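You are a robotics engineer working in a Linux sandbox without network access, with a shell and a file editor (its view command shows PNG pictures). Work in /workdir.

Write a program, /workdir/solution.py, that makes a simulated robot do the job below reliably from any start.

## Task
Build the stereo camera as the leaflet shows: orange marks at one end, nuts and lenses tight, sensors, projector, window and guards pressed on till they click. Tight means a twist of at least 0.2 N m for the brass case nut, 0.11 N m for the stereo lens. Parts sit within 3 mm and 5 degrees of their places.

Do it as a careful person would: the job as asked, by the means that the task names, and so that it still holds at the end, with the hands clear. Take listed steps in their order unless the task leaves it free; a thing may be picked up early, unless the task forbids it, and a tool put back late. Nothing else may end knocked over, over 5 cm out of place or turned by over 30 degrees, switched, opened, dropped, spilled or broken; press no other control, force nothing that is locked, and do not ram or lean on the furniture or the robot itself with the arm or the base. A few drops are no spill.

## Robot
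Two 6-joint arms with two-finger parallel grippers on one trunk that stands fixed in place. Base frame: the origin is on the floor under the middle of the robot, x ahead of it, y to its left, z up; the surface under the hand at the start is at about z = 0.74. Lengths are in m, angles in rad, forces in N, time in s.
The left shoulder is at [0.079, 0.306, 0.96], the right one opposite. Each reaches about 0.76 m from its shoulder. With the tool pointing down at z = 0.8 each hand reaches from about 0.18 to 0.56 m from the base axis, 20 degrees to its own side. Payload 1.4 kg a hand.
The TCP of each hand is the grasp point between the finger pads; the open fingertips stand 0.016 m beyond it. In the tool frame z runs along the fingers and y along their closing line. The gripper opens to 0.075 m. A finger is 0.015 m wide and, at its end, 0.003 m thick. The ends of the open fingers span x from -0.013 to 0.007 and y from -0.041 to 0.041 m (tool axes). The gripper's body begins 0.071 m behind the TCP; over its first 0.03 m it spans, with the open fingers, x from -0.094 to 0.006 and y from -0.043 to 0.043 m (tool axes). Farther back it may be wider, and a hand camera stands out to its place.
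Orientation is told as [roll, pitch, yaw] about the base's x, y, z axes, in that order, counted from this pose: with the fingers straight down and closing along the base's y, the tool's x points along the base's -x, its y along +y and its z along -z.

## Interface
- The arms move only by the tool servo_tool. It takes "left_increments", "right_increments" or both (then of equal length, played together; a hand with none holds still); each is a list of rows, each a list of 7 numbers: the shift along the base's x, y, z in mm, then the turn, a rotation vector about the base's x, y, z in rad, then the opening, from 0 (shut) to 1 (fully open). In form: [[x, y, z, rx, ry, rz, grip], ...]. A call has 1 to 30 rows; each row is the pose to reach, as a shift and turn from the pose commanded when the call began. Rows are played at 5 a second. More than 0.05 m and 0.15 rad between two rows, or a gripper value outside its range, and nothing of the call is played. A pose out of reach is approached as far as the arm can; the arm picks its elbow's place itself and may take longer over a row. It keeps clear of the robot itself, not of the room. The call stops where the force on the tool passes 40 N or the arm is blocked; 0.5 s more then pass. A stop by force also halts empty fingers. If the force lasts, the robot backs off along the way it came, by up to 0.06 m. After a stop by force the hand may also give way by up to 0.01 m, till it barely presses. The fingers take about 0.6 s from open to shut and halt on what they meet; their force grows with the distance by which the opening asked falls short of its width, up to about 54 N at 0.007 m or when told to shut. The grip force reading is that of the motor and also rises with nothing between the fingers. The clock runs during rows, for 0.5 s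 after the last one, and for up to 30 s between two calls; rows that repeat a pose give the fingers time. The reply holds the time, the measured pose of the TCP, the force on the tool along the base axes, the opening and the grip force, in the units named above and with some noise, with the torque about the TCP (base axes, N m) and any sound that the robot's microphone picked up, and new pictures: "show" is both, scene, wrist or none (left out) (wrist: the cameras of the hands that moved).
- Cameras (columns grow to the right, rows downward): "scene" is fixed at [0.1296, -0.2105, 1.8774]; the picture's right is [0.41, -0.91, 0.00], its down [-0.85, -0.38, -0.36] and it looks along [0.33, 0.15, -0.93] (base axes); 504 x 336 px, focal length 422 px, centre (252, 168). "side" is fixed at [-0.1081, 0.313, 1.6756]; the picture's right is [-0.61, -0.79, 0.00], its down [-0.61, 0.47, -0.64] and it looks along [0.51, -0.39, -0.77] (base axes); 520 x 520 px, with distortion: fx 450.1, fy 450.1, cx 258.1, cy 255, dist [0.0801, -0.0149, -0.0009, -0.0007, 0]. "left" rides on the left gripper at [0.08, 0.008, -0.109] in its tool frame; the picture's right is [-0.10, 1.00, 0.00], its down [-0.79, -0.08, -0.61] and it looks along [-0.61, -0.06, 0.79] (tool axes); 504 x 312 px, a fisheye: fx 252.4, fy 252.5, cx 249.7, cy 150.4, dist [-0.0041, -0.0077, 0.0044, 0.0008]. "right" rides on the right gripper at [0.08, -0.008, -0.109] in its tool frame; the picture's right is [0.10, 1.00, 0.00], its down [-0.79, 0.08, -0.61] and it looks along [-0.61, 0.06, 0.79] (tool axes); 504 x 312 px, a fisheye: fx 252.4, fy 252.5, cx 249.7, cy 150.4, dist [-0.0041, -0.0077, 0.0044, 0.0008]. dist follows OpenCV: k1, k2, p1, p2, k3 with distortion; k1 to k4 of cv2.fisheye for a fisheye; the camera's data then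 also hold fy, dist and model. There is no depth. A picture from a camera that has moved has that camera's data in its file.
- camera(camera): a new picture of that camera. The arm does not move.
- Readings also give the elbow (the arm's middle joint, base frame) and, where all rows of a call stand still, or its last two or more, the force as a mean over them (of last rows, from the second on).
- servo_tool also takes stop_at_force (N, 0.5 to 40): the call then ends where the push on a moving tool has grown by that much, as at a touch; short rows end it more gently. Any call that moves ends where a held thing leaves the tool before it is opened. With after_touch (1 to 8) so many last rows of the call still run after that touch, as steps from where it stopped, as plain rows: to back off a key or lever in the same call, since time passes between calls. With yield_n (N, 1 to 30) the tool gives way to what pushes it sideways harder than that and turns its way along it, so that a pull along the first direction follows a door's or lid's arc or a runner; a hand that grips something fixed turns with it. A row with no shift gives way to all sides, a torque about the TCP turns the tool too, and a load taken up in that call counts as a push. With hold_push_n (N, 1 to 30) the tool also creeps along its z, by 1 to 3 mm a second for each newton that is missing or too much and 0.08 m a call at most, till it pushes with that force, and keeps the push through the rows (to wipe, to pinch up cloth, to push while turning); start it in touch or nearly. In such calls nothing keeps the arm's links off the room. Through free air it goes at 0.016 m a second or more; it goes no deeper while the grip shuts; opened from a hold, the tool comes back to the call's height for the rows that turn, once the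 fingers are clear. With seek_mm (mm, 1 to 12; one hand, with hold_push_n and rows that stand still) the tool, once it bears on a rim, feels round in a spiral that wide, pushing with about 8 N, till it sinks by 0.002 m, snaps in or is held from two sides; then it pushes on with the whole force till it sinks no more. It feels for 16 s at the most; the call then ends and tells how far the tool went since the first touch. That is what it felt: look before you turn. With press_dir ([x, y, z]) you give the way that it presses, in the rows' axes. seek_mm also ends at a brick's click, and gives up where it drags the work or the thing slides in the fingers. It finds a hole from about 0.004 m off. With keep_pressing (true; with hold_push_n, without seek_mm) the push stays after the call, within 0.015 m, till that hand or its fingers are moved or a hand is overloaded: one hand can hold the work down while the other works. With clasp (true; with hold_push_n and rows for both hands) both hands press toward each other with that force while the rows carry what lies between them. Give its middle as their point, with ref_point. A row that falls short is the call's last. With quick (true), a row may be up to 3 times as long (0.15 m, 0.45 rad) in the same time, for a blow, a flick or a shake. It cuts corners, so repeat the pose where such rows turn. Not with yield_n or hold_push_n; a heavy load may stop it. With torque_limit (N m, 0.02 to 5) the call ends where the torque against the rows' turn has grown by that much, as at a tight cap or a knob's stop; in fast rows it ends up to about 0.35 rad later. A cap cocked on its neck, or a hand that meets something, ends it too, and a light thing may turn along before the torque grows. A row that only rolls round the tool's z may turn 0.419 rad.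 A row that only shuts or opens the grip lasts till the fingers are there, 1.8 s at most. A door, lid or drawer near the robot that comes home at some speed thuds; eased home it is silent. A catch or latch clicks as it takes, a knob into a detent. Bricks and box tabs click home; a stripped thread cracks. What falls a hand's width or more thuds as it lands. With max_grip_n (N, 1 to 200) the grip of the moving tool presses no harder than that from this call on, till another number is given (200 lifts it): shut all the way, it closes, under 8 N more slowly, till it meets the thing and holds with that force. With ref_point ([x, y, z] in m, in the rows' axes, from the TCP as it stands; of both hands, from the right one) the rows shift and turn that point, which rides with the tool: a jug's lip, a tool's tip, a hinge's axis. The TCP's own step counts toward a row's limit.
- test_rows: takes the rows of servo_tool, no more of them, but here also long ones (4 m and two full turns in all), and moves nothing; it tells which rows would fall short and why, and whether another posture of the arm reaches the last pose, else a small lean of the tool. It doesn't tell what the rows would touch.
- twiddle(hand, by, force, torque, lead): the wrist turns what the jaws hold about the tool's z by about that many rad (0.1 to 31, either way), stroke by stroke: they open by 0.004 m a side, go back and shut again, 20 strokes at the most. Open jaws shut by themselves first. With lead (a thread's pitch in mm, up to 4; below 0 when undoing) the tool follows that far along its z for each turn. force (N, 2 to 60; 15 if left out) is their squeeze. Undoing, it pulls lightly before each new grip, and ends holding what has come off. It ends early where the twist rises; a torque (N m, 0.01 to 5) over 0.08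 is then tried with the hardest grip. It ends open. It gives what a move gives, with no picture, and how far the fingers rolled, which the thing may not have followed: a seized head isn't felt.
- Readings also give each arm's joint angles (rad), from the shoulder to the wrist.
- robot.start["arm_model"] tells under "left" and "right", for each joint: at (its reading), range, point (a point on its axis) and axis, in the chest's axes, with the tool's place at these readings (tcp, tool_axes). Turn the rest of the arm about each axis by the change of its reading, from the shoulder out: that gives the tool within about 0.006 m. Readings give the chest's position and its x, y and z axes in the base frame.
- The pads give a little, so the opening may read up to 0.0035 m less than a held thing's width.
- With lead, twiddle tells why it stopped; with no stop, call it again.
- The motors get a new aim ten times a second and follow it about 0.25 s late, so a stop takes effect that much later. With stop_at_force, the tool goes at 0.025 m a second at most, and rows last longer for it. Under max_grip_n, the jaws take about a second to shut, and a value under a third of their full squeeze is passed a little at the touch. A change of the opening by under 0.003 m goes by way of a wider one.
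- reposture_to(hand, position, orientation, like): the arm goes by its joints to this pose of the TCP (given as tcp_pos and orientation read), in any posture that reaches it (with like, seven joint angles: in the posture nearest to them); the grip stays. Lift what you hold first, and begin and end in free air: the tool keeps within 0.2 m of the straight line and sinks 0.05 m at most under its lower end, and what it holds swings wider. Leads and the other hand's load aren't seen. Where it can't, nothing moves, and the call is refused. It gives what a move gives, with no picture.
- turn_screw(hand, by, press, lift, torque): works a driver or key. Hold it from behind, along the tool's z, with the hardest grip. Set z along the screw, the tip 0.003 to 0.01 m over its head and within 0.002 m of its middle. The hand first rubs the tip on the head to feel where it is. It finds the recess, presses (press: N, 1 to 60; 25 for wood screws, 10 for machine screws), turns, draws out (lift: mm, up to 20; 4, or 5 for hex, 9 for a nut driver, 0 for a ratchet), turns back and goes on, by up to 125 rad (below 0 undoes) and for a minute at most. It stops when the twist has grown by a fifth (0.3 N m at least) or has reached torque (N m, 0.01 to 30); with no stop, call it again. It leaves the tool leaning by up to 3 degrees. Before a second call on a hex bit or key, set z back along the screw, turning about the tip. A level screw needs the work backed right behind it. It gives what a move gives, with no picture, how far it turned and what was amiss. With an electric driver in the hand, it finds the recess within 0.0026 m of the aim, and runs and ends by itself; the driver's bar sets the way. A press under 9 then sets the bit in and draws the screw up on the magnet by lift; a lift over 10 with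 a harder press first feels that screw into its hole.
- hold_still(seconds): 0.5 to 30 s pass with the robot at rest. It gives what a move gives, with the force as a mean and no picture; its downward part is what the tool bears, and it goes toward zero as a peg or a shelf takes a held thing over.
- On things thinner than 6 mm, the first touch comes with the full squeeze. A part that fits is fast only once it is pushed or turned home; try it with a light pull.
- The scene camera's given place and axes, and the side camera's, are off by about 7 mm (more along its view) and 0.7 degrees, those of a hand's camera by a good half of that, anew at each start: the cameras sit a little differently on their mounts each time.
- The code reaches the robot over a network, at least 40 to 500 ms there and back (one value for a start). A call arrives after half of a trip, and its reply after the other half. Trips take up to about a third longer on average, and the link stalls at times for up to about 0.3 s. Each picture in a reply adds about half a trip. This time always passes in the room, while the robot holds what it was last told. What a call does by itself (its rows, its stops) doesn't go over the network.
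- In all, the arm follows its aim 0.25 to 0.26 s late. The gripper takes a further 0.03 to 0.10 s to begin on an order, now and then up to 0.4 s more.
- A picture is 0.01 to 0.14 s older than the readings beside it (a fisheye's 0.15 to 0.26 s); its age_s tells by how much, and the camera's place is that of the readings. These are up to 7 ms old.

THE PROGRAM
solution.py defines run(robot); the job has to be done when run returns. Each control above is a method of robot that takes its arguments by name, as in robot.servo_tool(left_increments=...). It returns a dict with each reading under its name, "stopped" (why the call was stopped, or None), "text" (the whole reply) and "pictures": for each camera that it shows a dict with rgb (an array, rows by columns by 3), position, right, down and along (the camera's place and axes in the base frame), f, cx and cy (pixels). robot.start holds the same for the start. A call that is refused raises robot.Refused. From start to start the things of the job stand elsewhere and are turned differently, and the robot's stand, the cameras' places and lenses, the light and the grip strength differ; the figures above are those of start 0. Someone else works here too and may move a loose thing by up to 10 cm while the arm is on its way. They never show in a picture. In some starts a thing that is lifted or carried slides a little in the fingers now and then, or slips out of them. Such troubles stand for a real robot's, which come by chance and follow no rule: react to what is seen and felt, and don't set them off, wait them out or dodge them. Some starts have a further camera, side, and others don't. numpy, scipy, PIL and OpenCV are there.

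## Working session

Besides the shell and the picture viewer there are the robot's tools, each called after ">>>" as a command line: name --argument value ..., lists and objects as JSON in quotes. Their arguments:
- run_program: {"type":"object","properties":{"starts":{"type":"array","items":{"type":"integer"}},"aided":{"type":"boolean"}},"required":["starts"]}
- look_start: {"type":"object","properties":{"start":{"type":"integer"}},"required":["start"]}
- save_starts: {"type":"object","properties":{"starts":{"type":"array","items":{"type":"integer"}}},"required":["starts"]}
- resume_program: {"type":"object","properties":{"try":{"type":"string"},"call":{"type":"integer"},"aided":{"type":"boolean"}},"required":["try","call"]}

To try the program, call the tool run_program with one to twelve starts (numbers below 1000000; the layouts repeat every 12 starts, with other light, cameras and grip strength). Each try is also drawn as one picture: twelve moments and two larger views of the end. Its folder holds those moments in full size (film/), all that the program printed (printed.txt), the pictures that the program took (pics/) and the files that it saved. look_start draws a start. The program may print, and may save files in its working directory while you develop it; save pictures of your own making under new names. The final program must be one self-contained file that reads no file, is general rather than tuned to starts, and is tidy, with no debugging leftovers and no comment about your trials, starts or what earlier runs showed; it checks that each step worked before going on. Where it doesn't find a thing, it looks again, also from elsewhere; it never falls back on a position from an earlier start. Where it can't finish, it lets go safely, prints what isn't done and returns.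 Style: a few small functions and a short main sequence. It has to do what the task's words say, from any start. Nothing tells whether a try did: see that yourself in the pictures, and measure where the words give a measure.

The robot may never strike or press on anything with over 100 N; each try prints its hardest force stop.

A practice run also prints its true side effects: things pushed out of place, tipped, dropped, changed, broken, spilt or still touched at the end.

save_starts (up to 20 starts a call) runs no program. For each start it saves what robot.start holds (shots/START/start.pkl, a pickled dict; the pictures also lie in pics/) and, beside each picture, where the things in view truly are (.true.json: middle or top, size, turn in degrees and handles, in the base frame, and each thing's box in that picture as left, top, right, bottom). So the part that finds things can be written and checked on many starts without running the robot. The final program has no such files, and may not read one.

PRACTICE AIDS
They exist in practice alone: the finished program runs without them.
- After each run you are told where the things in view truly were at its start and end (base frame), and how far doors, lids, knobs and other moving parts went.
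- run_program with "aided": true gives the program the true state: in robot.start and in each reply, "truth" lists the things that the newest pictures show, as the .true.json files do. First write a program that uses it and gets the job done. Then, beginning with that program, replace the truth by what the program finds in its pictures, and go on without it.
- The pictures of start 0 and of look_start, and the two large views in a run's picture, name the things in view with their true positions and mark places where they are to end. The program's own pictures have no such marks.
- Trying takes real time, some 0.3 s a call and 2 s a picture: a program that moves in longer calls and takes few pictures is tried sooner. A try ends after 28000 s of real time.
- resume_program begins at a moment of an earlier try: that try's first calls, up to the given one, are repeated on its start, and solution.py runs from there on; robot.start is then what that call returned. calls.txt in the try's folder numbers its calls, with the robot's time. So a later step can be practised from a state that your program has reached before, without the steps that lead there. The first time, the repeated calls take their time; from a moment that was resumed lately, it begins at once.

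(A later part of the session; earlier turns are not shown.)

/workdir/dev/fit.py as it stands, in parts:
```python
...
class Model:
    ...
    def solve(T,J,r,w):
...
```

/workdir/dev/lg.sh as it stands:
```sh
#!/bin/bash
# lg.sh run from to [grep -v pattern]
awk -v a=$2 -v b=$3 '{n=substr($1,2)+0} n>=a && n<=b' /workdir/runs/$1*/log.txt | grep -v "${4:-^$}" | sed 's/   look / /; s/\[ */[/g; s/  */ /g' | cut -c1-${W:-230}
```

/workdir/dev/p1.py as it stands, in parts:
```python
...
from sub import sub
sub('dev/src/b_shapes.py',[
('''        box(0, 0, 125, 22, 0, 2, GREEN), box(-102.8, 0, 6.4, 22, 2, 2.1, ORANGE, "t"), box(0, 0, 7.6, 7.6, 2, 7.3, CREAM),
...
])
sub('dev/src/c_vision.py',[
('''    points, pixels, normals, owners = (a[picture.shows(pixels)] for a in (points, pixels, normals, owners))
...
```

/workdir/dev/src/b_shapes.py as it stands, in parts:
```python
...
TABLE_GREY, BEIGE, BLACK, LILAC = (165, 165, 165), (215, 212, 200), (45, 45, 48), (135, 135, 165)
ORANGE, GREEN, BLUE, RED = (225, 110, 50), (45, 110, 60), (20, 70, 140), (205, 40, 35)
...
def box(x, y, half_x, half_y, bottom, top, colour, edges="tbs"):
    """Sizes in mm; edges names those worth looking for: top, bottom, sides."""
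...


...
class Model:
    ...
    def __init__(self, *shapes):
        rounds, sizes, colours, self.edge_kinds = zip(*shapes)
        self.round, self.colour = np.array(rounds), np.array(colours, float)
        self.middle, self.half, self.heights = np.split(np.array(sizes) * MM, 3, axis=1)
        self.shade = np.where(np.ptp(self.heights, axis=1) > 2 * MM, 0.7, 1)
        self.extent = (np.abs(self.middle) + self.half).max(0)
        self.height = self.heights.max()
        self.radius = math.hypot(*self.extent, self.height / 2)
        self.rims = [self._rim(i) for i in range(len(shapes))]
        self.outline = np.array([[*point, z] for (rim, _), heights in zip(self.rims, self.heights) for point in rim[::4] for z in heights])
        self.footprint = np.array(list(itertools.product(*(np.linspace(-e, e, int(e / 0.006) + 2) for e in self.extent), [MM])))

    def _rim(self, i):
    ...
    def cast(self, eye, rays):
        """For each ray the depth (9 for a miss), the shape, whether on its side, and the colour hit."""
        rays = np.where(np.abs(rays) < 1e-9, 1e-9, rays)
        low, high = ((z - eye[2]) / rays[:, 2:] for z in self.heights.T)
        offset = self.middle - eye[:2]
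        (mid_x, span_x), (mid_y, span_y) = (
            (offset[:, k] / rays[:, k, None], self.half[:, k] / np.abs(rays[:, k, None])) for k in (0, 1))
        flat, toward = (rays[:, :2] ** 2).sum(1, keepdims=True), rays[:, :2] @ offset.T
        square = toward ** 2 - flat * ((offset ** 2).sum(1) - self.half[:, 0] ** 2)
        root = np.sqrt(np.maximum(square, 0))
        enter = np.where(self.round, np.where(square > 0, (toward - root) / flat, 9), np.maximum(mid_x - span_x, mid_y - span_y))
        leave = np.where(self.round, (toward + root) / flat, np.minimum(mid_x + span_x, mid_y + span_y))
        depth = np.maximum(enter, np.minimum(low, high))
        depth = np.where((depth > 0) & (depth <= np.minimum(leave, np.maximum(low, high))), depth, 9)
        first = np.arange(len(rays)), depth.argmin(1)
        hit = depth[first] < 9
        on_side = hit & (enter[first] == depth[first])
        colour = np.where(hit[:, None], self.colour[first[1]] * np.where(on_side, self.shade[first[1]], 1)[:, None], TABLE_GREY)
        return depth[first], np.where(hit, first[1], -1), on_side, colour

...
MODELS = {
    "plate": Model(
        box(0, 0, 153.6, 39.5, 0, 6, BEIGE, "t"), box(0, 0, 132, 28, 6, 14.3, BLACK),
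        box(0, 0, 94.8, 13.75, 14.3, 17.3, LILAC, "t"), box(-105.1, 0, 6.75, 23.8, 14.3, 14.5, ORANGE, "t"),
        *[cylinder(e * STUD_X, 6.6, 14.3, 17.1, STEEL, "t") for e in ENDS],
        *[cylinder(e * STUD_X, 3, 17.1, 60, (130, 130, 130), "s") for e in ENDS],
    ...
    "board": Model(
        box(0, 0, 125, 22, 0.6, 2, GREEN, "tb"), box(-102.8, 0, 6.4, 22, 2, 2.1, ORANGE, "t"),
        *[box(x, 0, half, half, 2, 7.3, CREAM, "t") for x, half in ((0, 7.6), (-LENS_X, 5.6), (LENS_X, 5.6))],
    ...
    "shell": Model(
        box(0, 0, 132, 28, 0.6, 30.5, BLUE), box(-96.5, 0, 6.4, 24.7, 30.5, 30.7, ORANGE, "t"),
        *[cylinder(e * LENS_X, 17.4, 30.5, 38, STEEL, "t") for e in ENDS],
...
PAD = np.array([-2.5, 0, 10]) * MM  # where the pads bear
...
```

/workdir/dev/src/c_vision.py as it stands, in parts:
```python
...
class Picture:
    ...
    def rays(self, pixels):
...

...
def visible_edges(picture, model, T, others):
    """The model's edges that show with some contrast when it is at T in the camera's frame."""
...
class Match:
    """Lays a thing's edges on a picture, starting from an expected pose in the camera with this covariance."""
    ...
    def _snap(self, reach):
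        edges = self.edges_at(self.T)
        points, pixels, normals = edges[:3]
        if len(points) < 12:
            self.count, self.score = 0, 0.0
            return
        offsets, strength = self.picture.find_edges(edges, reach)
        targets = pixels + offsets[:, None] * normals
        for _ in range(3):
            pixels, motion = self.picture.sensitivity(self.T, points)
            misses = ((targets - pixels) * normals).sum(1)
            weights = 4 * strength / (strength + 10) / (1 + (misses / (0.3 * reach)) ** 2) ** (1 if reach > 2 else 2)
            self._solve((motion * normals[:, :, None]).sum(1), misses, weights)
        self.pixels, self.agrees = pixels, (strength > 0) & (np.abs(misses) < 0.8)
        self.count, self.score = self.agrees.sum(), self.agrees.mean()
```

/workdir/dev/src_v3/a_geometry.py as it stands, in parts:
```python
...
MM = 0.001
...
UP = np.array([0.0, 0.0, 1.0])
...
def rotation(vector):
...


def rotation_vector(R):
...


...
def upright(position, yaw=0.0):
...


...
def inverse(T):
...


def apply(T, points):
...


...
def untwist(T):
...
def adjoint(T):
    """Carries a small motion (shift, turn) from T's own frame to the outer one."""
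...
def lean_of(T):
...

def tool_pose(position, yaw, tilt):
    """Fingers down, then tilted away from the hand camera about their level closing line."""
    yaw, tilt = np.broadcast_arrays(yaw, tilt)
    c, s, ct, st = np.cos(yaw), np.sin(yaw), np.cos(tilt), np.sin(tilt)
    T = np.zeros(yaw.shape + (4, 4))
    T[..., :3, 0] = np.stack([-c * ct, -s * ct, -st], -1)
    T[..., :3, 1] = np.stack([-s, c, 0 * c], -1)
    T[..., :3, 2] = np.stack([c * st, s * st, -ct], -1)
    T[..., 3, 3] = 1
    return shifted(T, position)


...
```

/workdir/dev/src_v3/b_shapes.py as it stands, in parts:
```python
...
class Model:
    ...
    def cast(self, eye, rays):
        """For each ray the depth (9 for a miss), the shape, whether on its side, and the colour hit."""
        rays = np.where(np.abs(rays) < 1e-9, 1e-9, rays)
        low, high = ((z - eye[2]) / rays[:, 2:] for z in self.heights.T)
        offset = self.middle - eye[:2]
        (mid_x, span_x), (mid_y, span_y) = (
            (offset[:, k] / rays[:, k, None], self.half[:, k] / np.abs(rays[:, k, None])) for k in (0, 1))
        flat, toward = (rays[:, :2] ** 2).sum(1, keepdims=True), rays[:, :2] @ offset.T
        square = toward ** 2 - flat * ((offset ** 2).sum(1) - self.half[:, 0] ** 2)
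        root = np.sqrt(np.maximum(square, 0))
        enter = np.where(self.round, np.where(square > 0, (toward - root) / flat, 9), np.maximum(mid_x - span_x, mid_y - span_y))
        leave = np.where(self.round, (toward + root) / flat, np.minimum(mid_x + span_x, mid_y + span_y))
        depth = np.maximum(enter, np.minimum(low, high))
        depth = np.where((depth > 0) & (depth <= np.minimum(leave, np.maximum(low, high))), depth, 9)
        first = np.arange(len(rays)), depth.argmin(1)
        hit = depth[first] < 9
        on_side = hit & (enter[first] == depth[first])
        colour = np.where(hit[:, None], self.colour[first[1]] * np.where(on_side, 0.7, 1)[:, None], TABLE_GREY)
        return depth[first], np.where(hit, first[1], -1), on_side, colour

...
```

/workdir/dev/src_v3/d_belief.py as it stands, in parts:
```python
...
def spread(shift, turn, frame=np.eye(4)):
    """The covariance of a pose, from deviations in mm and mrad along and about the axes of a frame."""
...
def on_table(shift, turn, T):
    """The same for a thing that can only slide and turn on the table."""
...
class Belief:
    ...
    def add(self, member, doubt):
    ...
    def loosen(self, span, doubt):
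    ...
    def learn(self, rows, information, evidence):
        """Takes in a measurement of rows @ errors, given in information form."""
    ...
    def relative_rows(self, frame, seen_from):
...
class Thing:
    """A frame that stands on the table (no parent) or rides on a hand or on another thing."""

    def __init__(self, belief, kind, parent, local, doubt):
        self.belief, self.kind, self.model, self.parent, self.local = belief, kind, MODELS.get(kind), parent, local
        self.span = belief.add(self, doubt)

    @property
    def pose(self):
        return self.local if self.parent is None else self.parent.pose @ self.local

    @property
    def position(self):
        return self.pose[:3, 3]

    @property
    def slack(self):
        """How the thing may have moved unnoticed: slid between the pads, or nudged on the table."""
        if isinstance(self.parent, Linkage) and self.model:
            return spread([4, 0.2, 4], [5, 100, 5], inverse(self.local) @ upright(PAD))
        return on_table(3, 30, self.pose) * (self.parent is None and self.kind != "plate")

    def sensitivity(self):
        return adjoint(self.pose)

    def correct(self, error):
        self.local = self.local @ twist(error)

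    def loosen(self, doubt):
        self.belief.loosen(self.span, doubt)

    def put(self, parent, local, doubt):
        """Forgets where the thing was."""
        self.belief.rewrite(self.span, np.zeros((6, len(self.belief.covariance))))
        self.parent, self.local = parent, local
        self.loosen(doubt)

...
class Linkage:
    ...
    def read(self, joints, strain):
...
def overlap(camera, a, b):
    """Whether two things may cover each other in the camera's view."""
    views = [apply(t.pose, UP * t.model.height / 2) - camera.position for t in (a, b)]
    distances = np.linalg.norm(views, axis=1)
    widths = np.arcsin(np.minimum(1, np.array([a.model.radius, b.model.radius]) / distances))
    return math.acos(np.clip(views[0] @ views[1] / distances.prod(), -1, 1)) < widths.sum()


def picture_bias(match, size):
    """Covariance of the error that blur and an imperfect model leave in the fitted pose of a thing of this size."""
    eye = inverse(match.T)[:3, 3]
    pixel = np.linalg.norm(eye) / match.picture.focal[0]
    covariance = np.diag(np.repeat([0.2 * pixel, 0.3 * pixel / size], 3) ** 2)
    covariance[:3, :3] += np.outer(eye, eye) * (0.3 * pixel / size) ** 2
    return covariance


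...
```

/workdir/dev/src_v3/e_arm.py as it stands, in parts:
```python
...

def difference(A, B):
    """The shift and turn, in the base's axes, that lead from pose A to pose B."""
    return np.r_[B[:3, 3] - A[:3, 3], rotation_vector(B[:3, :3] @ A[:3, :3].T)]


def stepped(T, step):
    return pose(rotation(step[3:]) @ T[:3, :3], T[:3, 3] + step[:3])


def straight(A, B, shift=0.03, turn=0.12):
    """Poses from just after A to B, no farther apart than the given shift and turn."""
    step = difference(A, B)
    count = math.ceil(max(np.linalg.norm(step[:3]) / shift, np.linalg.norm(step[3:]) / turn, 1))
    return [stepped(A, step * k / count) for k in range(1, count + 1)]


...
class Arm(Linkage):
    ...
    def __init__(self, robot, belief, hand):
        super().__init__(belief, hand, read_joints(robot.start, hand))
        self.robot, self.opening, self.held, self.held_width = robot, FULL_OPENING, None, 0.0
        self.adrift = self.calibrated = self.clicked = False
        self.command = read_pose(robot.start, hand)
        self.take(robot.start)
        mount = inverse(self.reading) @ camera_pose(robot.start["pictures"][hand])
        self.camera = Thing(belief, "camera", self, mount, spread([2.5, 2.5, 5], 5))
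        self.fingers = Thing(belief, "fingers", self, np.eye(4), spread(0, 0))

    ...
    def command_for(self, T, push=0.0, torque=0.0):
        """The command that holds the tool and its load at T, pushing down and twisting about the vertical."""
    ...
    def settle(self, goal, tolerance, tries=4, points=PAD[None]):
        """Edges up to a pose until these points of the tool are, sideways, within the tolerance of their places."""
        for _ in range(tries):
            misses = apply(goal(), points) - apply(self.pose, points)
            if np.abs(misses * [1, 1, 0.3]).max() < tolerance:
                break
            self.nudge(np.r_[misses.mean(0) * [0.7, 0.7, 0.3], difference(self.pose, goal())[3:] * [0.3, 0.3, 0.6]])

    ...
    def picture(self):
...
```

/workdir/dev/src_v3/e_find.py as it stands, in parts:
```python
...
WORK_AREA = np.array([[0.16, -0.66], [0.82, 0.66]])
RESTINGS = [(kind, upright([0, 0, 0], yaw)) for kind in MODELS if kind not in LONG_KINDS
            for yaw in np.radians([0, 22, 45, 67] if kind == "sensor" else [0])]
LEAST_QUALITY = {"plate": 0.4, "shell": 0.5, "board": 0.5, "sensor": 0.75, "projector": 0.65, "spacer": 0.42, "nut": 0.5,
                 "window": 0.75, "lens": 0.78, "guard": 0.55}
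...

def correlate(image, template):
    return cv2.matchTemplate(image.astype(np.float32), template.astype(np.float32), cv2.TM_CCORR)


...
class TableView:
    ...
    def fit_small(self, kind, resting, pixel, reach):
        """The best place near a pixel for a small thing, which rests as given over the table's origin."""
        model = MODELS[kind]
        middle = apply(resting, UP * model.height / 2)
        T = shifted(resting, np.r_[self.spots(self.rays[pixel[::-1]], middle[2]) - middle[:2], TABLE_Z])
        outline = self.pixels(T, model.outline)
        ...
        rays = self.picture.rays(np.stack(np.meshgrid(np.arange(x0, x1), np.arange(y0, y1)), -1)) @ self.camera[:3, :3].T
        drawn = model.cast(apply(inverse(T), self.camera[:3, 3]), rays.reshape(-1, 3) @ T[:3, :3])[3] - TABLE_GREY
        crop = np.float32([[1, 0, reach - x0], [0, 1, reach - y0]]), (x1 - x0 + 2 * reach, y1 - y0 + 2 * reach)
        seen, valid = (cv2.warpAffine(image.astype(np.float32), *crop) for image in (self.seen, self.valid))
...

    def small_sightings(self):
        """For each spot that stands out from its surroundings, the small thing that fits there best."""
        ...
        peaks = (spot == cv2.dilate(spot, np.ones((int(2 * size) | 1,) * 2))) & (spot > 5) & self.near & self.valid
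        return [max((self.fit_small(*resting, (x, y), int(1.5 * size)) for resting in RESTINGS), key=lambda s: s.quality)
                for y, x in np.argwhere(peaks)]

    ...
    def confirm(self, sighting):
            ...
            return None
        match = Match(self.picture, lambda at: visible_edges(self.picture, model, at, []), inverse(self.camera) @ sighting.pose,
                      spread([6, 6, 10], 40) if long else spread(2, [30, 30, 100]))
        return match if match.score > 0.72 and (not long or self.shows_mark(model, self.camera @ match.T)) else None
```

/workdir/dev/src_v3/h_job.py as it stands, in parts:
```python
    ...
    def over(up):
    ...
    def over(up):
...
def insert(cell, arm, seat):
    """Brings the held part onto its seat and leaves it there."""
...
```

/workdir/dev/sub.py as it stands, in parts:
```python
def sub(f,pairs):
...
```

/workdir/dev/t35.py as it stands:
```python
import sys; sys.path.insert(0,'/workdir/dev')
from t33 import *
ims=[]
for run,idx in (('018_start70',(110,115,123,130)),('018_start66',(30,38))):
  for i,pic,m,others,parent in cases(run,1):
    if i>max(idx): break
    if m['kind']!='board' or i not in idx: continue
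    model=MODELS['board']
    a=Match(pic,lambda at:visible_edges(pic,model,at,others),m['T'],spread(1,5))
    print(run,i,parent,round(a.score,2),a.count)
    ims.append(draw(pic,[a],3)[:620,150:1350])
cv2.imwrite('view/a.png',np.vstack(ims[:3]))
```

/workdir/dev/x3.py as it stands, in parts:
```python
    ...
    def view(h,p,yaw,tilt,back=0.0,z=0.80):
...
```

```bash
cd /workdir; cat > /tmp/e1.py <<'E'
import sys; sys.path.insert(0,'/workdir/dev')
from sub import sub
sub('b_shapes.py',[("box(0, 0, 125, 22, 0.6, 2, GREEN","box(0, 0, 125, 22, 1.4, 2, GREEN"),("box(0, 0, 132, 28, 0.6, 30.5, BLUE)","box(0, 0, 132, 28, 1, 30.5, BLUE)"),("box(0, 0, 132, 28, 6, 14.3, BLACK)","box(0, 0, 132, 28, 6.4, 14.3, BLACK)")])
E
python /tmp/e1.py; OMP_NUM_THREADS=1 python dev/t35.py;  OMP_NUM_THREADS=1 timeout 500 python dev/t33.py | grep "board 0\|shell 0\|plate 1:"; W=230 dev/lg.sh 018_start61 805 816; W=230 dev/lg.sh 018_start61 655 690; W=230 dev/lg.sh 018_start66 314 340 
```

```text
018_start70 115 right 0.71 197
018_start70 123 right 0.79 215
018_start70 130 plate 0.76 171
 board 0: bf n17 80% -0.15; bn n41 60% -0.19; tf n36 91% -0.08; tn n26 93% -0.01; 
 plate 1: bf n27 97% +0.01; bn n78 88% -0.01; s n3 64% +0.02; tf n33 91% -0.13; tn n33 89% -0.03; 
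 shell 0: bf n16 83% -0.05; bn n47 87% -0.02; s n48 95% -0.00; tf n76 93% +0.05; tn n93 87% +0.07; 
#807 2022s try_entry r(0.482 0.155 0.855 y44 t42) lag[-9.5 -7.1 -13.4] F[-1.2 -0.6 0.8] Mz0.00 w41.4 guard B[-60.6 -2.5 75.1 y0.0 t0.6]T[-60 -3 74 y-163 t2] pla98/49 she97/132 gua*82/115 len81/35 len79/19 win100/21 nut99/74
#807 2022s entry True [0. 0.]
#809 2027s push_home r(0.487 0.159 0.832 y45 t42) lag[-18.3 -21.2 -44.1] F[-3.2 -2. 6.1] Mz-0.02 w41.4 guard B[-64.7 2.3 51.9 y0.3 t0.6]T[-64 2 51 y-163 t1] pla98/56 she87/93 gua*85/100 len78/36 win99/82 nut97/72
#810 2030s push_home r(0.487 0.159 0.832 y45 t43) lag[-29.2 -33.7 -65.5] F[0.4 1.2 9.2] Mz-0.01 w41.4 guard B[-64.8 2.6 51.8 y0.6 t0.9]T[-64 1 51 y-163 t1] pla98/56 she85/90 gua*84/97 len74/34 win99/82 nut97/72
#811 2033s push_home r(0.486 0.159 0.832 y45 t43) lag[-43.7 -51.7 -90.8] F[-0.2 0.2 10.9] Mz0.01 w41.4 guard B[-64.7 2.6 52.0 y0.6 t1.4]T[-64 1 51 y-163 t2] pla96/55 she91/96 gua*83/95 len70/32 win100/81 nut97/72
#812 2036s !! stopped in row 8 (right hand): the arm was blocked; the commanded pose is now the measured one stopped in row 8 (right hand): the arm was blocked; the commanded pose is now the measured one
#812 2036s push_home r(0.486 0.160 0.832 y45 t43) lag[0. 0. 0.] F[-0.9 -0.7 0.3] Mz0.03 w41.4 guard B[-64.8 2.9 52.4 y0.6 t2.0]T[-65 2 51 y-163 t2] pla93/52 she83/101 gua*86/102 len71/32 win100/81 nut97/73
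#813 2044s !! stopped in row 27 (right hand): the arm was blocked; the commanded pose is now the measured one heard: snap | stopped in row 27 (right hand): the arm was blocked; the commanded pose is now the measured one
#813 2044s push_home r(0.484 0.157 0.824 y44 t42) lag[0. 0. 0.] F[-5.1 -4.8 -0.2] Mz0.05 w41.0 guard B[-62.3 -0.1 44.3 y0.3 t0.8]T[-62 0 44 y-163 t0] pla97/61 she94/112 gua*82/116 len63/34 win99/102 nut98/60
#814 2046s home True click
#655 1709s try_entry l(0.492 0.103 0.808 y-25 t25) lag[1.3 -0.6 -1. ] F[1.2 -0.6 -0.3] Mz0.01 w26.6 window B[0.3 -1.2 49.2 y0.3 t0.1]T[1 1 47 y97 t3] pla83/86 she83/245 len84/117 len69/35 win*80/37 nut92/82 nut100/87
#659 1716s try_entry l(0.492 0.102 0.804 y-26 t25) lag[-5.6 2.4 -12.1] F[-1.7 0.7 1.1] Mz0.01 w26.6 window B[1.2 -1.4 45.0 y-0.2 t0.5]T[2 1 43 y96 t3] pla85/88 she84/243 len83/115 len82/32 win*72/33 nut88/79 nut100/86
#660 1719s try_entry l(0.491 0.101 0.804 y-19 t25) lag[-3.4 2.7 -10.6] F[2.7 -1.6 3.1] Mz0.00 w26.6 window B[1.5 -2.0 45.0 y6.3 t1.3]T[2 0 43 y103 t3] pla81/88 she83/249 len80/111 len67/45 win*65/30 nut89/81 nut100/96
#661 1722s try_entry l(0.493 0.102 0.804 y-33 t25) lag[-4.7 1.8 -10.8] F[-1.8 0. 1.4] Mz0.02 w26.6 window B[1.5 0.3 45.2 y-6.8 t0.1]T[3 3 43 y90 t3] pla99/98 she78/209 len79/111 len66/21 win*69/29 nut91/73 nut100/70
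#662 1724s try_entry l(0.493 0.101 0.804 y-20 t25) lag[-4.6 3.9 -10.7] F[2. 0. 3.3] Mz-0.05 w26.6 window B[1.9 -0.1 45.0 y6.1 t1.3]T[3 3 42 y103 t3] pla100/106 she83/253 len81/113 len60/42 win*77/34 nut92/85 nut100/96
#663 1727s try_entry l(0.494 0.101 0.804 y-26 t26) lag[-7.2 3.4 -11.2] F[2.1 -1.3 1.7] Mz0.06 w26.6 window B[2.0 1.7 45.3 y-0.2 t0.5]T[3 3 43 y96 t4] pla98/100 she81/236 len82/115 len70/33 win*76/34 nut90/82 nut100/87
#663 1727s entry False [1. 0.]
#665 1730s try_entry l(0.490 0.104 0.807 y-26 t25) lag[2.3 0. -0.1] F[2.4 -1.3 -0.6] Mz0.00 w26.6 window B[-1.3 -2.6 48.1 y0.2 t0.4]T[0 -1 46 y97 t3] pla96/102 she84/248 len86/120 len67/31 win*82/37 nut92/83 nut100/87
#673 1743s try_entry l(0.490 0.106 0.805 y-25 t25) lag[-4. 2.1 -12.6] F[-1.3 1.8 1.4] Mz-0.02 w26.6 window B[-3.2 -2.9 45.6 y0.3 t0.4]T[-2 -1 43 y97 t3] pla96/103 she87/245 len83/116 len75/30 win*79/45 nut92/84 nut99/85
#674 1745s try_entry l(0.490 0.103 0.802 y-19 t25) lag[-2.3 1.2 -8.8] F[-1. 1.6 0.8] Mz-0.04 w26.6 window B[-1.0 -2.8 43.2 y6.5 t0.6]T[0 -1 41 y103 t3] pla94/104 she90/262 len78/111 len62/39 win*77/43 nut90/84 nut100/98
#675 1748s try_entry l(0.490 0.104 0.802 y-32 t24) lag[-1.5 0.5 -8.6] F[-3.5 2.1 1.1] Mz0.05 w26.6 window B[-1.2 -2.6 43.3 y-6.7 t0.9]T[0 -1 41 y90 t2] pla97/97 she86/218 len83/119 len76/19 win*84/47 nut89/80 nut100/64
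#676 1751s try_entry l(0.490 0.103 0.802 y-19 t24) lag[0.2 2.2 -8.6] F[1.2 -0.1 1.4] Mz-0.07 w26.6 window B[-1.0 -2.5 43.1 y6.5 t1.4]T[0 0 41 y103 t2] pla93/103 she88/259 len81/114 len60/39 win*74/42 nut97/89 nut100/96
#677 1753s try_entry l(0.491 0.104 0.802 y-26 t24) lag[0.3 0.1 -8.5] F[-0.7 -0.2 1.5] Mz0.04 w26.6 window B[-1.1 -2.3 43.2 y0.1 t1.0]T[0 0 41 y96 t2] pla94/101 she89/245 len83/116 len83/30 win*82/46 nut95/86 nut99/85
#677 1753s entry False [-1. 0.]
#679 1756s try_entry l(0.491 0.104 0.810 y-26 t25) lag[2.5 -0.7 -2.4] F[1.8 -1.4 0.8] Mz0.00 w26.6 window B[-0.9 -1.4 50.9 y0.2 t0.4]T[0 0 48 y96 t3] pla98/101 she79/238 len84/118 len65/36 win*76/35 nut87/77 nut99/85
#685 1766s try_entry l(0.490 0.104 0.802 y-26 t25) lag[-4.9 1.8 -10.9] F[-4.2 1. 1.9] Mz0.02 w26.6 window B[-1.6 -2.6 43.1 y0.2 t0.7]T[0 -1 41 y97 t3] pla93/101 she85/238 len82/117 len81/30 win*80/45 nut88/80 nut98/84
#686 1769s try_entry l(0.490 0.103 0.802 y-19 t25) lag[-1.3 1.7 -8.9] F[-3.4 1.6 1.1] Mz-0.04 w26.6 window B[-1.1 -2.6 43.3 y6.6 t1.3]T[0 -1 41 y103 t3] pla89/99 she92/270 len79/112 len60/39 win*84/48 nut89/82 nut100/96
#687 1772s try_entry l(0.491 0.104 0.802 y-32 t24) lag[-0.3 -0.8 -8.6] F[-3.2 1.4 1.8] Mz0.04 w26.6 window B[-1.2 -2.4 43.3 y-6.7 t1.0]T[0 -1 41 y90 t2] pla92/93 she85/216 len80/114 len!56/15 win*79/45 nut90/82 nut100/66
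#688 1774s try_entry l(0.491 0.103 0.802 y-19 t24) lag[2.2 1.1 -8.4] F[-0.7 1. 2.5] Mz-0.07 w26.6 window B[-1.0 -2.6 43.1 y6.6 t1.8]T[0 0 41 y103 t2] pla86/96 she88/258 len81/114 len57/38 win*82/47 nut91/83 nut100/96
#689 1777s try_entry l(0.491 0.103 0.802 y-25 t24) lag[3. -1.9 -8. ] F[-4.7 2.4 1.5] Mz0.09 w26.6 window B[-1.2 -2.3 42.9 y0.3 t1.8]T[0 0 41 y97 t1] pla94/101 she86/236 len84/117 len78/29 win*80/45 nut91/82 nut100/86
#689 1777s entry False [0. 1.]
#314 802s scan_long r(0.325 0.275 0.822 y69 t43) lag[-2.5 -0.8 -4.3] F[0.3 1. 0.7] Mz-0.04 w39.9 nut B[-302.9 -198.6 0.3 y80.4 t0.0]T[-302 -199 0 y64 t0] nut100/108
#315 805s pick_up r(0.325 0.276 0.787 y69 t43) lag[-3.2 -0. -3.8] F[-1.1 -1.3 1. ] Mz-0.03 w39.9 nut B[-303.0 -198.6 0.3 y80.1 t0.0]T[-302 -199 0 y64 t0] nut98/111
#319 811s pick_up r(0.321 0.276 0.759 y69 t43) lag[-1. -0.8 -2.7] F[-2.1 -4.7 0.4] Mz0.05 w39.9 nut B[-303.0 -198.6 0.3 y79.7 t0.0]T[-302 -199 0 y64 t0] nut90/102
#321 815s pick_up r(0.320 0.274 0.791 y69 t42) lag[0.6 3.2 9.8] F[0.6 0. -1.7] Mz0.00 w22.5 nut B[-300.5 -199.8 31.9 y50.1 t1.0]T[-300 -200 32 y64 t1] nut*99/67
#321 815s picked r(0.320 0.274 0.791 y69 t42) lag[0.6 3.2 9.8] F[0.6 0. -1.7] Mz0.00 w22.5 nut B[-300.5 -199.8 31.9 y50.1 t1.0]T[-300 -200 32 y64 t1]
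#322 818s !! stopped in row 9 (right hand): the held thing left the tool; the commanded pose is now the measured one stopped in row 9 (right hand): the held thing left the tool; the commanded pose is now the measured one
#322 818s <#322 the nut slipped out of the fingers>
#322 818s forget nut B[-209.1 -154.5 63.2 y39.1 t0.7]T? free_hands
#326 832s scan_long l(0.501 0.205 0.951 y-22 t12) lag[-0.3 -2.5 -1.1] F[-3.7 1.8 -1.6] Mz0.01 w75.2 pla94/239 she89/511 win77/54 nut88/67
#327 838s scan_long l(0.449 0.140 0.917 y68 t-8) lag[1. -0.5 2.9] F[3.1 -0.3 1. ] Mz-0.02 w75.2 pla87/96 she95/281 nut77/49
#328 844s scan_long l(0.400 0.298 0.949 y0 t-0) lag[0.4 0.5 1.6] F[3.4 0.1 0.7] Mz-0.01 w75.2 pla89/258 she92/443 win76/55 nut85/55
#329 849s scan_long l(0.400 0.398 0.948 y-69 t-8) lag[-0.8 1.6 1.7] F[2. -0.7 0. ] Mz0.01 w75.2 pla62/25
#331 859s scan_long r(0.499 -0.204 0.952 y22 t12) lag[-0.2 2. -2. ] F[-4.2 -1.8 -1.5] Mz-0.01 w74.9 pla96/225 she97/535 nut88/68
#332 865s scan_long r(0.450 -0.140 0.918 y-68 t-8) lag[0.6 -0.2 1.9] F[1.8 0.9 0.8] Mz0.01 w74.9 pla91/96 she89/243 gua65/40 gua92/34 win57/24
#333 871s scan_long r(0.401 -0.297 0.950 y-0 t-0) lag[0.1 -1.4 -0.2] F[1.3 -0.4 -0.4] Mz-0.02 w74.9 pla88/228 she98/442 gua85/160 gua70/136 len98/47 win96/46 nut88/64
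#334 877s scan_long r(0.400 -0.398 0.950 y69 t-8) lag[0.2 -1.7 0.2] F[3.2 0.8 -0.4] Mz-0.03 w74.9 pla98/119 gua80/156 gua83/169 len76/29 len74/34
#336 886s scan_long l(0.251 0.302 0.950 y1 t-8) lag[-0. -1. 0.] F[-1.2 0.9 -0.4] Mz-0.08 w75.2 pla90/97 she95/92
#336 886s admit nut B[-223.3 -93.7 0.3 y90.7 t0.0]T[-222 -88 0 y-144 t180] [0.428, 0.203]
#336 886s PICK nut B[-223.3 -93.7 0.3 y90.7 t0.0]T[-222 -88 0 y-144 t180] right merit 0.81 grip x0
#338 896s scan_long r(0.426 0.195 0.823 y50 t43) lag[-2.3 0.9 -4.4] F[-1.4 -3.1 0.6] Mz-0.05 w40.0 nut B[-217.0 -92.2 0.2 y90.6 t0.0]T[-222 -88 0 y-144 t180] pla92/61 she96/97 nut96/93 nut63/67
#339 898s pick_up r(0.425 0.192 0.788 y50 t43) lag[-1.1 -0.6 -4.7] F[1.4 0.2 -0.1] Mz-0.03 w40.0 nut B[-216.9 -92.2 0.2 y90.4 t0.0]T[-222 -88 0 y-144 t180] pla77/75 she94/73 nut73/51 nut!38/43
#339 898s forget nut B[-216.9 -92.2 0.2 y90.4 t0.0]T[-222 -88 0 y-144 t180] pick_up
#339 898s <#339 the nut is no longer where it lay>
```

```bash
cd /workdir; cp -r dev/src dev/src_v4; cat > /tmp/e1.py <<'E'
import sys; sys.path.insert(0,'/workdir/dev')
from sub import sub
sub('a_geometry.py',[
('''def tool_pose(''','''def difference(A, B):
    """The shift and turn, in the base's axes, that lead from pose A to pose B."""
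    return np.r_[B[:3, 3] - A[:3, 3], rotation_vector(B[:3, :3] @ A[:3, :3].T)]


def stepped(T, step):
    return pose(rotation(step[3:]) @ T[:3, :3], T[:3, 3] + step[:3])


def slid(T, toward):
    """The pose that comes nearest to another by sliding and turning on the level."""
    return stepped(T, difference(T, toward) * [1, 1, 0, 0, 0, 1])


def tool_pose('''),
])
sub('e_arm.py',[
('''def difference(A, B):
    """The shift and turn, in the base's axes, that lead from pose A to pose B."""
    return np.r_[B[:3, 3] - A[:3, 3], rotation_vector(B[:3, :3] @ A[:3, :3].T)]


def stepped(T, step):
    return pose(rotation(step[3:]) @ T[:3, :3], T[:3, 3] + step[:3])


''',''),
('''        self.adrift = self.calibrated = self.clicked = False
''','''        self.adrift = self.calibrated = self.clicked = False
        self.mishaps = []
'''),
('''            if np.abs(misses * [1, 1, 0.3]).max() < tolerance:
''','''            caught = np.linalg.norm(difference(self.command_for(self.pose), self.command)[:3]) > 0.018
            if caught or np.abs(misses * [1, 1, 0.3]).max() < tolerance:
'''),
])
sub('b_shapes.py',[
("box(0, 0, 125, 22, 1.4, 2, GREEN","box(0, 0, 125, 22, 0.8, 2, GREEN"),
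("""        self.shade = np.where(np.ptp(self.heights, axis=1) > 2 * MM, 0.7, 1)
""",""),
("np.where(on_side, self.shade[first[1]], 1)[:, None]","np.where(on_side, 0.7, 1)[:, None]"),
('''        self.footprint = np.array(list(itertools.product(*(np.linspace(-e, e, int(e / 0.006) + 2) for e in self.extent), [MM])))
''','''        levels = [MM] if self.extent[0] > 0.1 else [MM, self.height]
        self.footprint = np.array(list(itertools.product(*(np.linspace(-e, e, int(e / 0.006) + 2) for e in self.extent), levels)))

    def middle_at(self, T):
        return apply(T, UP * self.height / 2)

    def resting(self, quarters, yaw=0.0):
        """Its pose over the origin when it stands (0), lies on its side (1) or is upside down (2)."""
        R = rotation(UP * yaw) @ rotation([0, quarters * math.pi / 2, 0])
        return pose(R, UP * (self.extent[0] if quarters == 1 else self.height / 2) - R @ UP * self.height / 2)
'''),
])
sub('c_vision.py',[
("""        self.pixels, self.agrees = pixels, (strength > 0) & (np.abs(misses) < 0.8)
""","""        self.pixels, self.agrees = pixels, (strength > 0) & (np.abs(misses) < 0.8)
        self.points = points[self.agrees]
"""),
])
sub('d_belief.py',[
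('''        self.span = belief.add(self, doubt)

    @property
    def pose(self):''','''        self.span, self.fast, self.looks = belief.add(self, doubt), kind == "plate", 0

    @property
    def pose(self):'''),
('''    @property
    def slack(self):
        """How the thing may have moved unnoticed: slid between the pads, or nudged on the table."""
        if isinstance(self.parent, Linkage) and self.model:
            return spread([4, 0.2, 4], [5, 100, 5], inverse(self.local) @ upright(PAD))
        return on_table(3, 30, self.pose) * (self.parent is None and self.kind != "plate")
''','''    @property
    def quarters(self):
        """By how many quarter turns the thing has fallen over."""
        return round(lean_of(self.pose) / (math.pi / 2))

    @property
    def slack(self):
        """How the thing may have moved unnoticed: nudged on the table, slid between the pads, or not down on its seat."""
        if self.fast or not self.model:
            return spread(0, 0)
        if self.parent is None:
            return on_table(3, 30, self.pose)
        if isinstance(self.parent, Linkage):
            return spread([4, 0.2, 4], [5, 100, 5], inverse(self.local) @ upright(PAD))
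        return spread([2, 2, 3], 2 / max(self.model.radius, 0.03))
'''),
('''        self.parent, self.local = parent, local
        self.loosen(doubt)''','''        self.parent, self.local, self.looks = parent, local, 0
        self.loosen(doubt)'''),
("views = [apply(t.pose, UP * t.model.height / 2) - camera.position for t in (a, b)]","views = [t.model.middle_at(t.pose) - camera.position for t in (a, b)]"),
])
s=open('/workdir/dev/src/d_belief.py').read()
s=s[:s.index('def picture_bias')]+'''def picture_bias(match, factor):
    """Covariance of the error that blur and an imperfect model leave in a fitted pose; the factor is for its depth and turn."""
    middle, sizes = match.points.mean(0), 3 * match.points.std(0) + MM
    eye = inverse(match.T)[:3, 3] - middle
    pixel = np.linalg.norm(eye) / match.picture.focal[0]
    turns = 0.3 * factor * pixel / np.maximum(np.roll(sizes, 1), np.roll(sizes, 2))
    covariance = np.diag(np.r_[np.full(3, 0.2 * pixel), turns] ** 2)
    covariance[:3, :3] += np.outer(eye, eye) * turns.min() ** 2
    return adjoint(upright(middle)) @ covariance @ adjoint(upright(middle)).T


def believe(match, thing, bias=None):
    """Takes a match in. Where it is too far off for the belief, the thing is taken to have moved within its slack."""
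    belief, camera = thing.belief, match.picture.camera
    rows, miss = belief.relative_rows(thing, camera), untwist(inverse(thing.pose) @ camera.pose @ match.T)

    def weighed(factor):
        error = (picture_bias(match, factor) if bias is None else bias) + np.eye(6) * (0.05 * np.linalg.norm(miss[:3])) ** 2
        damping = np.linalg.inv(np.eye(6) + match.information @ error)
        return damping @ match.information, damping @ (match.pull + match.information @ miss)

    in_hand = thing.parent is camera.parent and thing.kind not in LONG_KINDS  # its picture, and so its error, is always the same
    information, evidence = weighed(3 if in_hand else 1)
    expected = rows @ belief.covariance @ rows.T + 1e-12 * np.eye(6)
    unmoved, moved = (evidence @ np.linalg.solve(np.linalg.inv(doubt) + information, evidence) for doubt in (expected, expected + thing.slack))
    thing.looks += 1
    if moved - unmoved > 20:
        thing.loosen(thing.slack)
        thing.looks = 1
    belief.learn(rows, *weighed(3 * thing.looks if in_hand else 1))


def recognise(picture, thing, things):
    """Looks for a thing where it is believed to be, and learns from it. Returns how well it shows, or None if it is out of view."""
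    belief, world = thing.belief, thing.pose
    T, rows = inverse(picture.camera.pose) @ world, belief.relative_rows(thing, picture.camera)
    others = [(other.model, inverse(other.pose) @ world) for other in things
              if other is not thing and overlap(picture.camera, thing, other)]
    covariance = 3 * rows @ belief.covariance @ rows.T + spread(0.3, 2) + thing.slack
    match = Match(picture, lambda at: visible_edges(picture, thing.model, at, others), T, covariance)
    if match.in_view < 20:
        return None
    if match.score < 0.55 or match.count < 18:
        return 0
    believe(match, thing)
    return match.score
'''
open('/workdir/dev/src/d_belief.py','w').write(s)
sub('e_find.py',[
('''RESTINGS = [(kind, upright([0, 0, 0], yaw)) for kind in MODELS if kind not in LONG_KINDS
            for yaw in np.radians([0, 22, 45, 67] if kind == "sensor" else [0])]
''',''),
('''def correlate(''','''def restings(fallen):
    """The ways in which small things can rest; only those of the given kinds may have fallen over."""
    for kind, model in MODELS.items():
        for quarters in range(0 if kind in LONG_KINDS else 1 if kind not in fallen else 2 if kind == "spacer" else 3):
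            yaws = range(0, 360, 15) if quarters == 1 else [0, 22, 45, 67] if kind == "sensor" else [0]
            yield from ((kind, model.resting(quarters, math.radians(yaw))) for yaw in yaws)


def correlate('''),
("middle = apply(resting, UP * model.height / 2)","middle = model.middle_at(resting)"),
('''        drawn = model.cast(apply(inverse(T), self.camera[:3, 3]), rays.reshape(-1, 3) @ T[:3, :3])[3] - TABLE_GREY
''','''        _, shape, on_side, colour = model.cast(apply(inverse(T), self.camera[:3, 3]), rays.reshape(-1, 3) @ T[:3, :3])
        light = np.where(on_side, 1.3, 0.7) if abs(T[2, 2]) < 0.5 else 1
        drawn = colour * np.where(shape < 0, 1, light)[:, None] - TABLE_GREY
'''),
("def small_sightings(self):","def small_sightings(self, fallen):"),
("for resting in RESTINGS)","for resting in restings(fallen))"),
("else spread(2, [30, 30, 100]))","else spread(2, 30) + on_table(0, 100, sighting.pose))"),
])
E
python /tmp/e1.py; grep -n "is False\|is not False\|is None" dev/src/[fgh]*.py
```

```text
dev/src/g_cell.py:52:        return [thing for thing in self.things if thing.kind == kind and thing.parent is None]
dev/src/g_cell.py:90:            if known is None or known.parent is None and found.get(known) is False:
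dev/src/g_cell.py:104:        loose = [thing for thing in self.things if thing.parent is None and thing.kind not in LONG_KINDS]
dev/src/g_cell.py:108:        gone = {thing for thing in loose if found.get(thing) is False and view.share_shown(thing.model, thing.pose) == 1}
dev/src/g_cell.py:115:                same = {thing for thing in there if thing.kind == sighting.kind and found.get(thing) is not False}
dev/src/h_job.py:25:    if cell.look(arm).get(thing) is False:
dev/src/h_job.py:71:    if cell.look(arm).get(thing) is False:
dev/src/h_job.py:174:        if seat.height(thing) < entry - 1.8 * MM or arm.clicked or turn is None:
```

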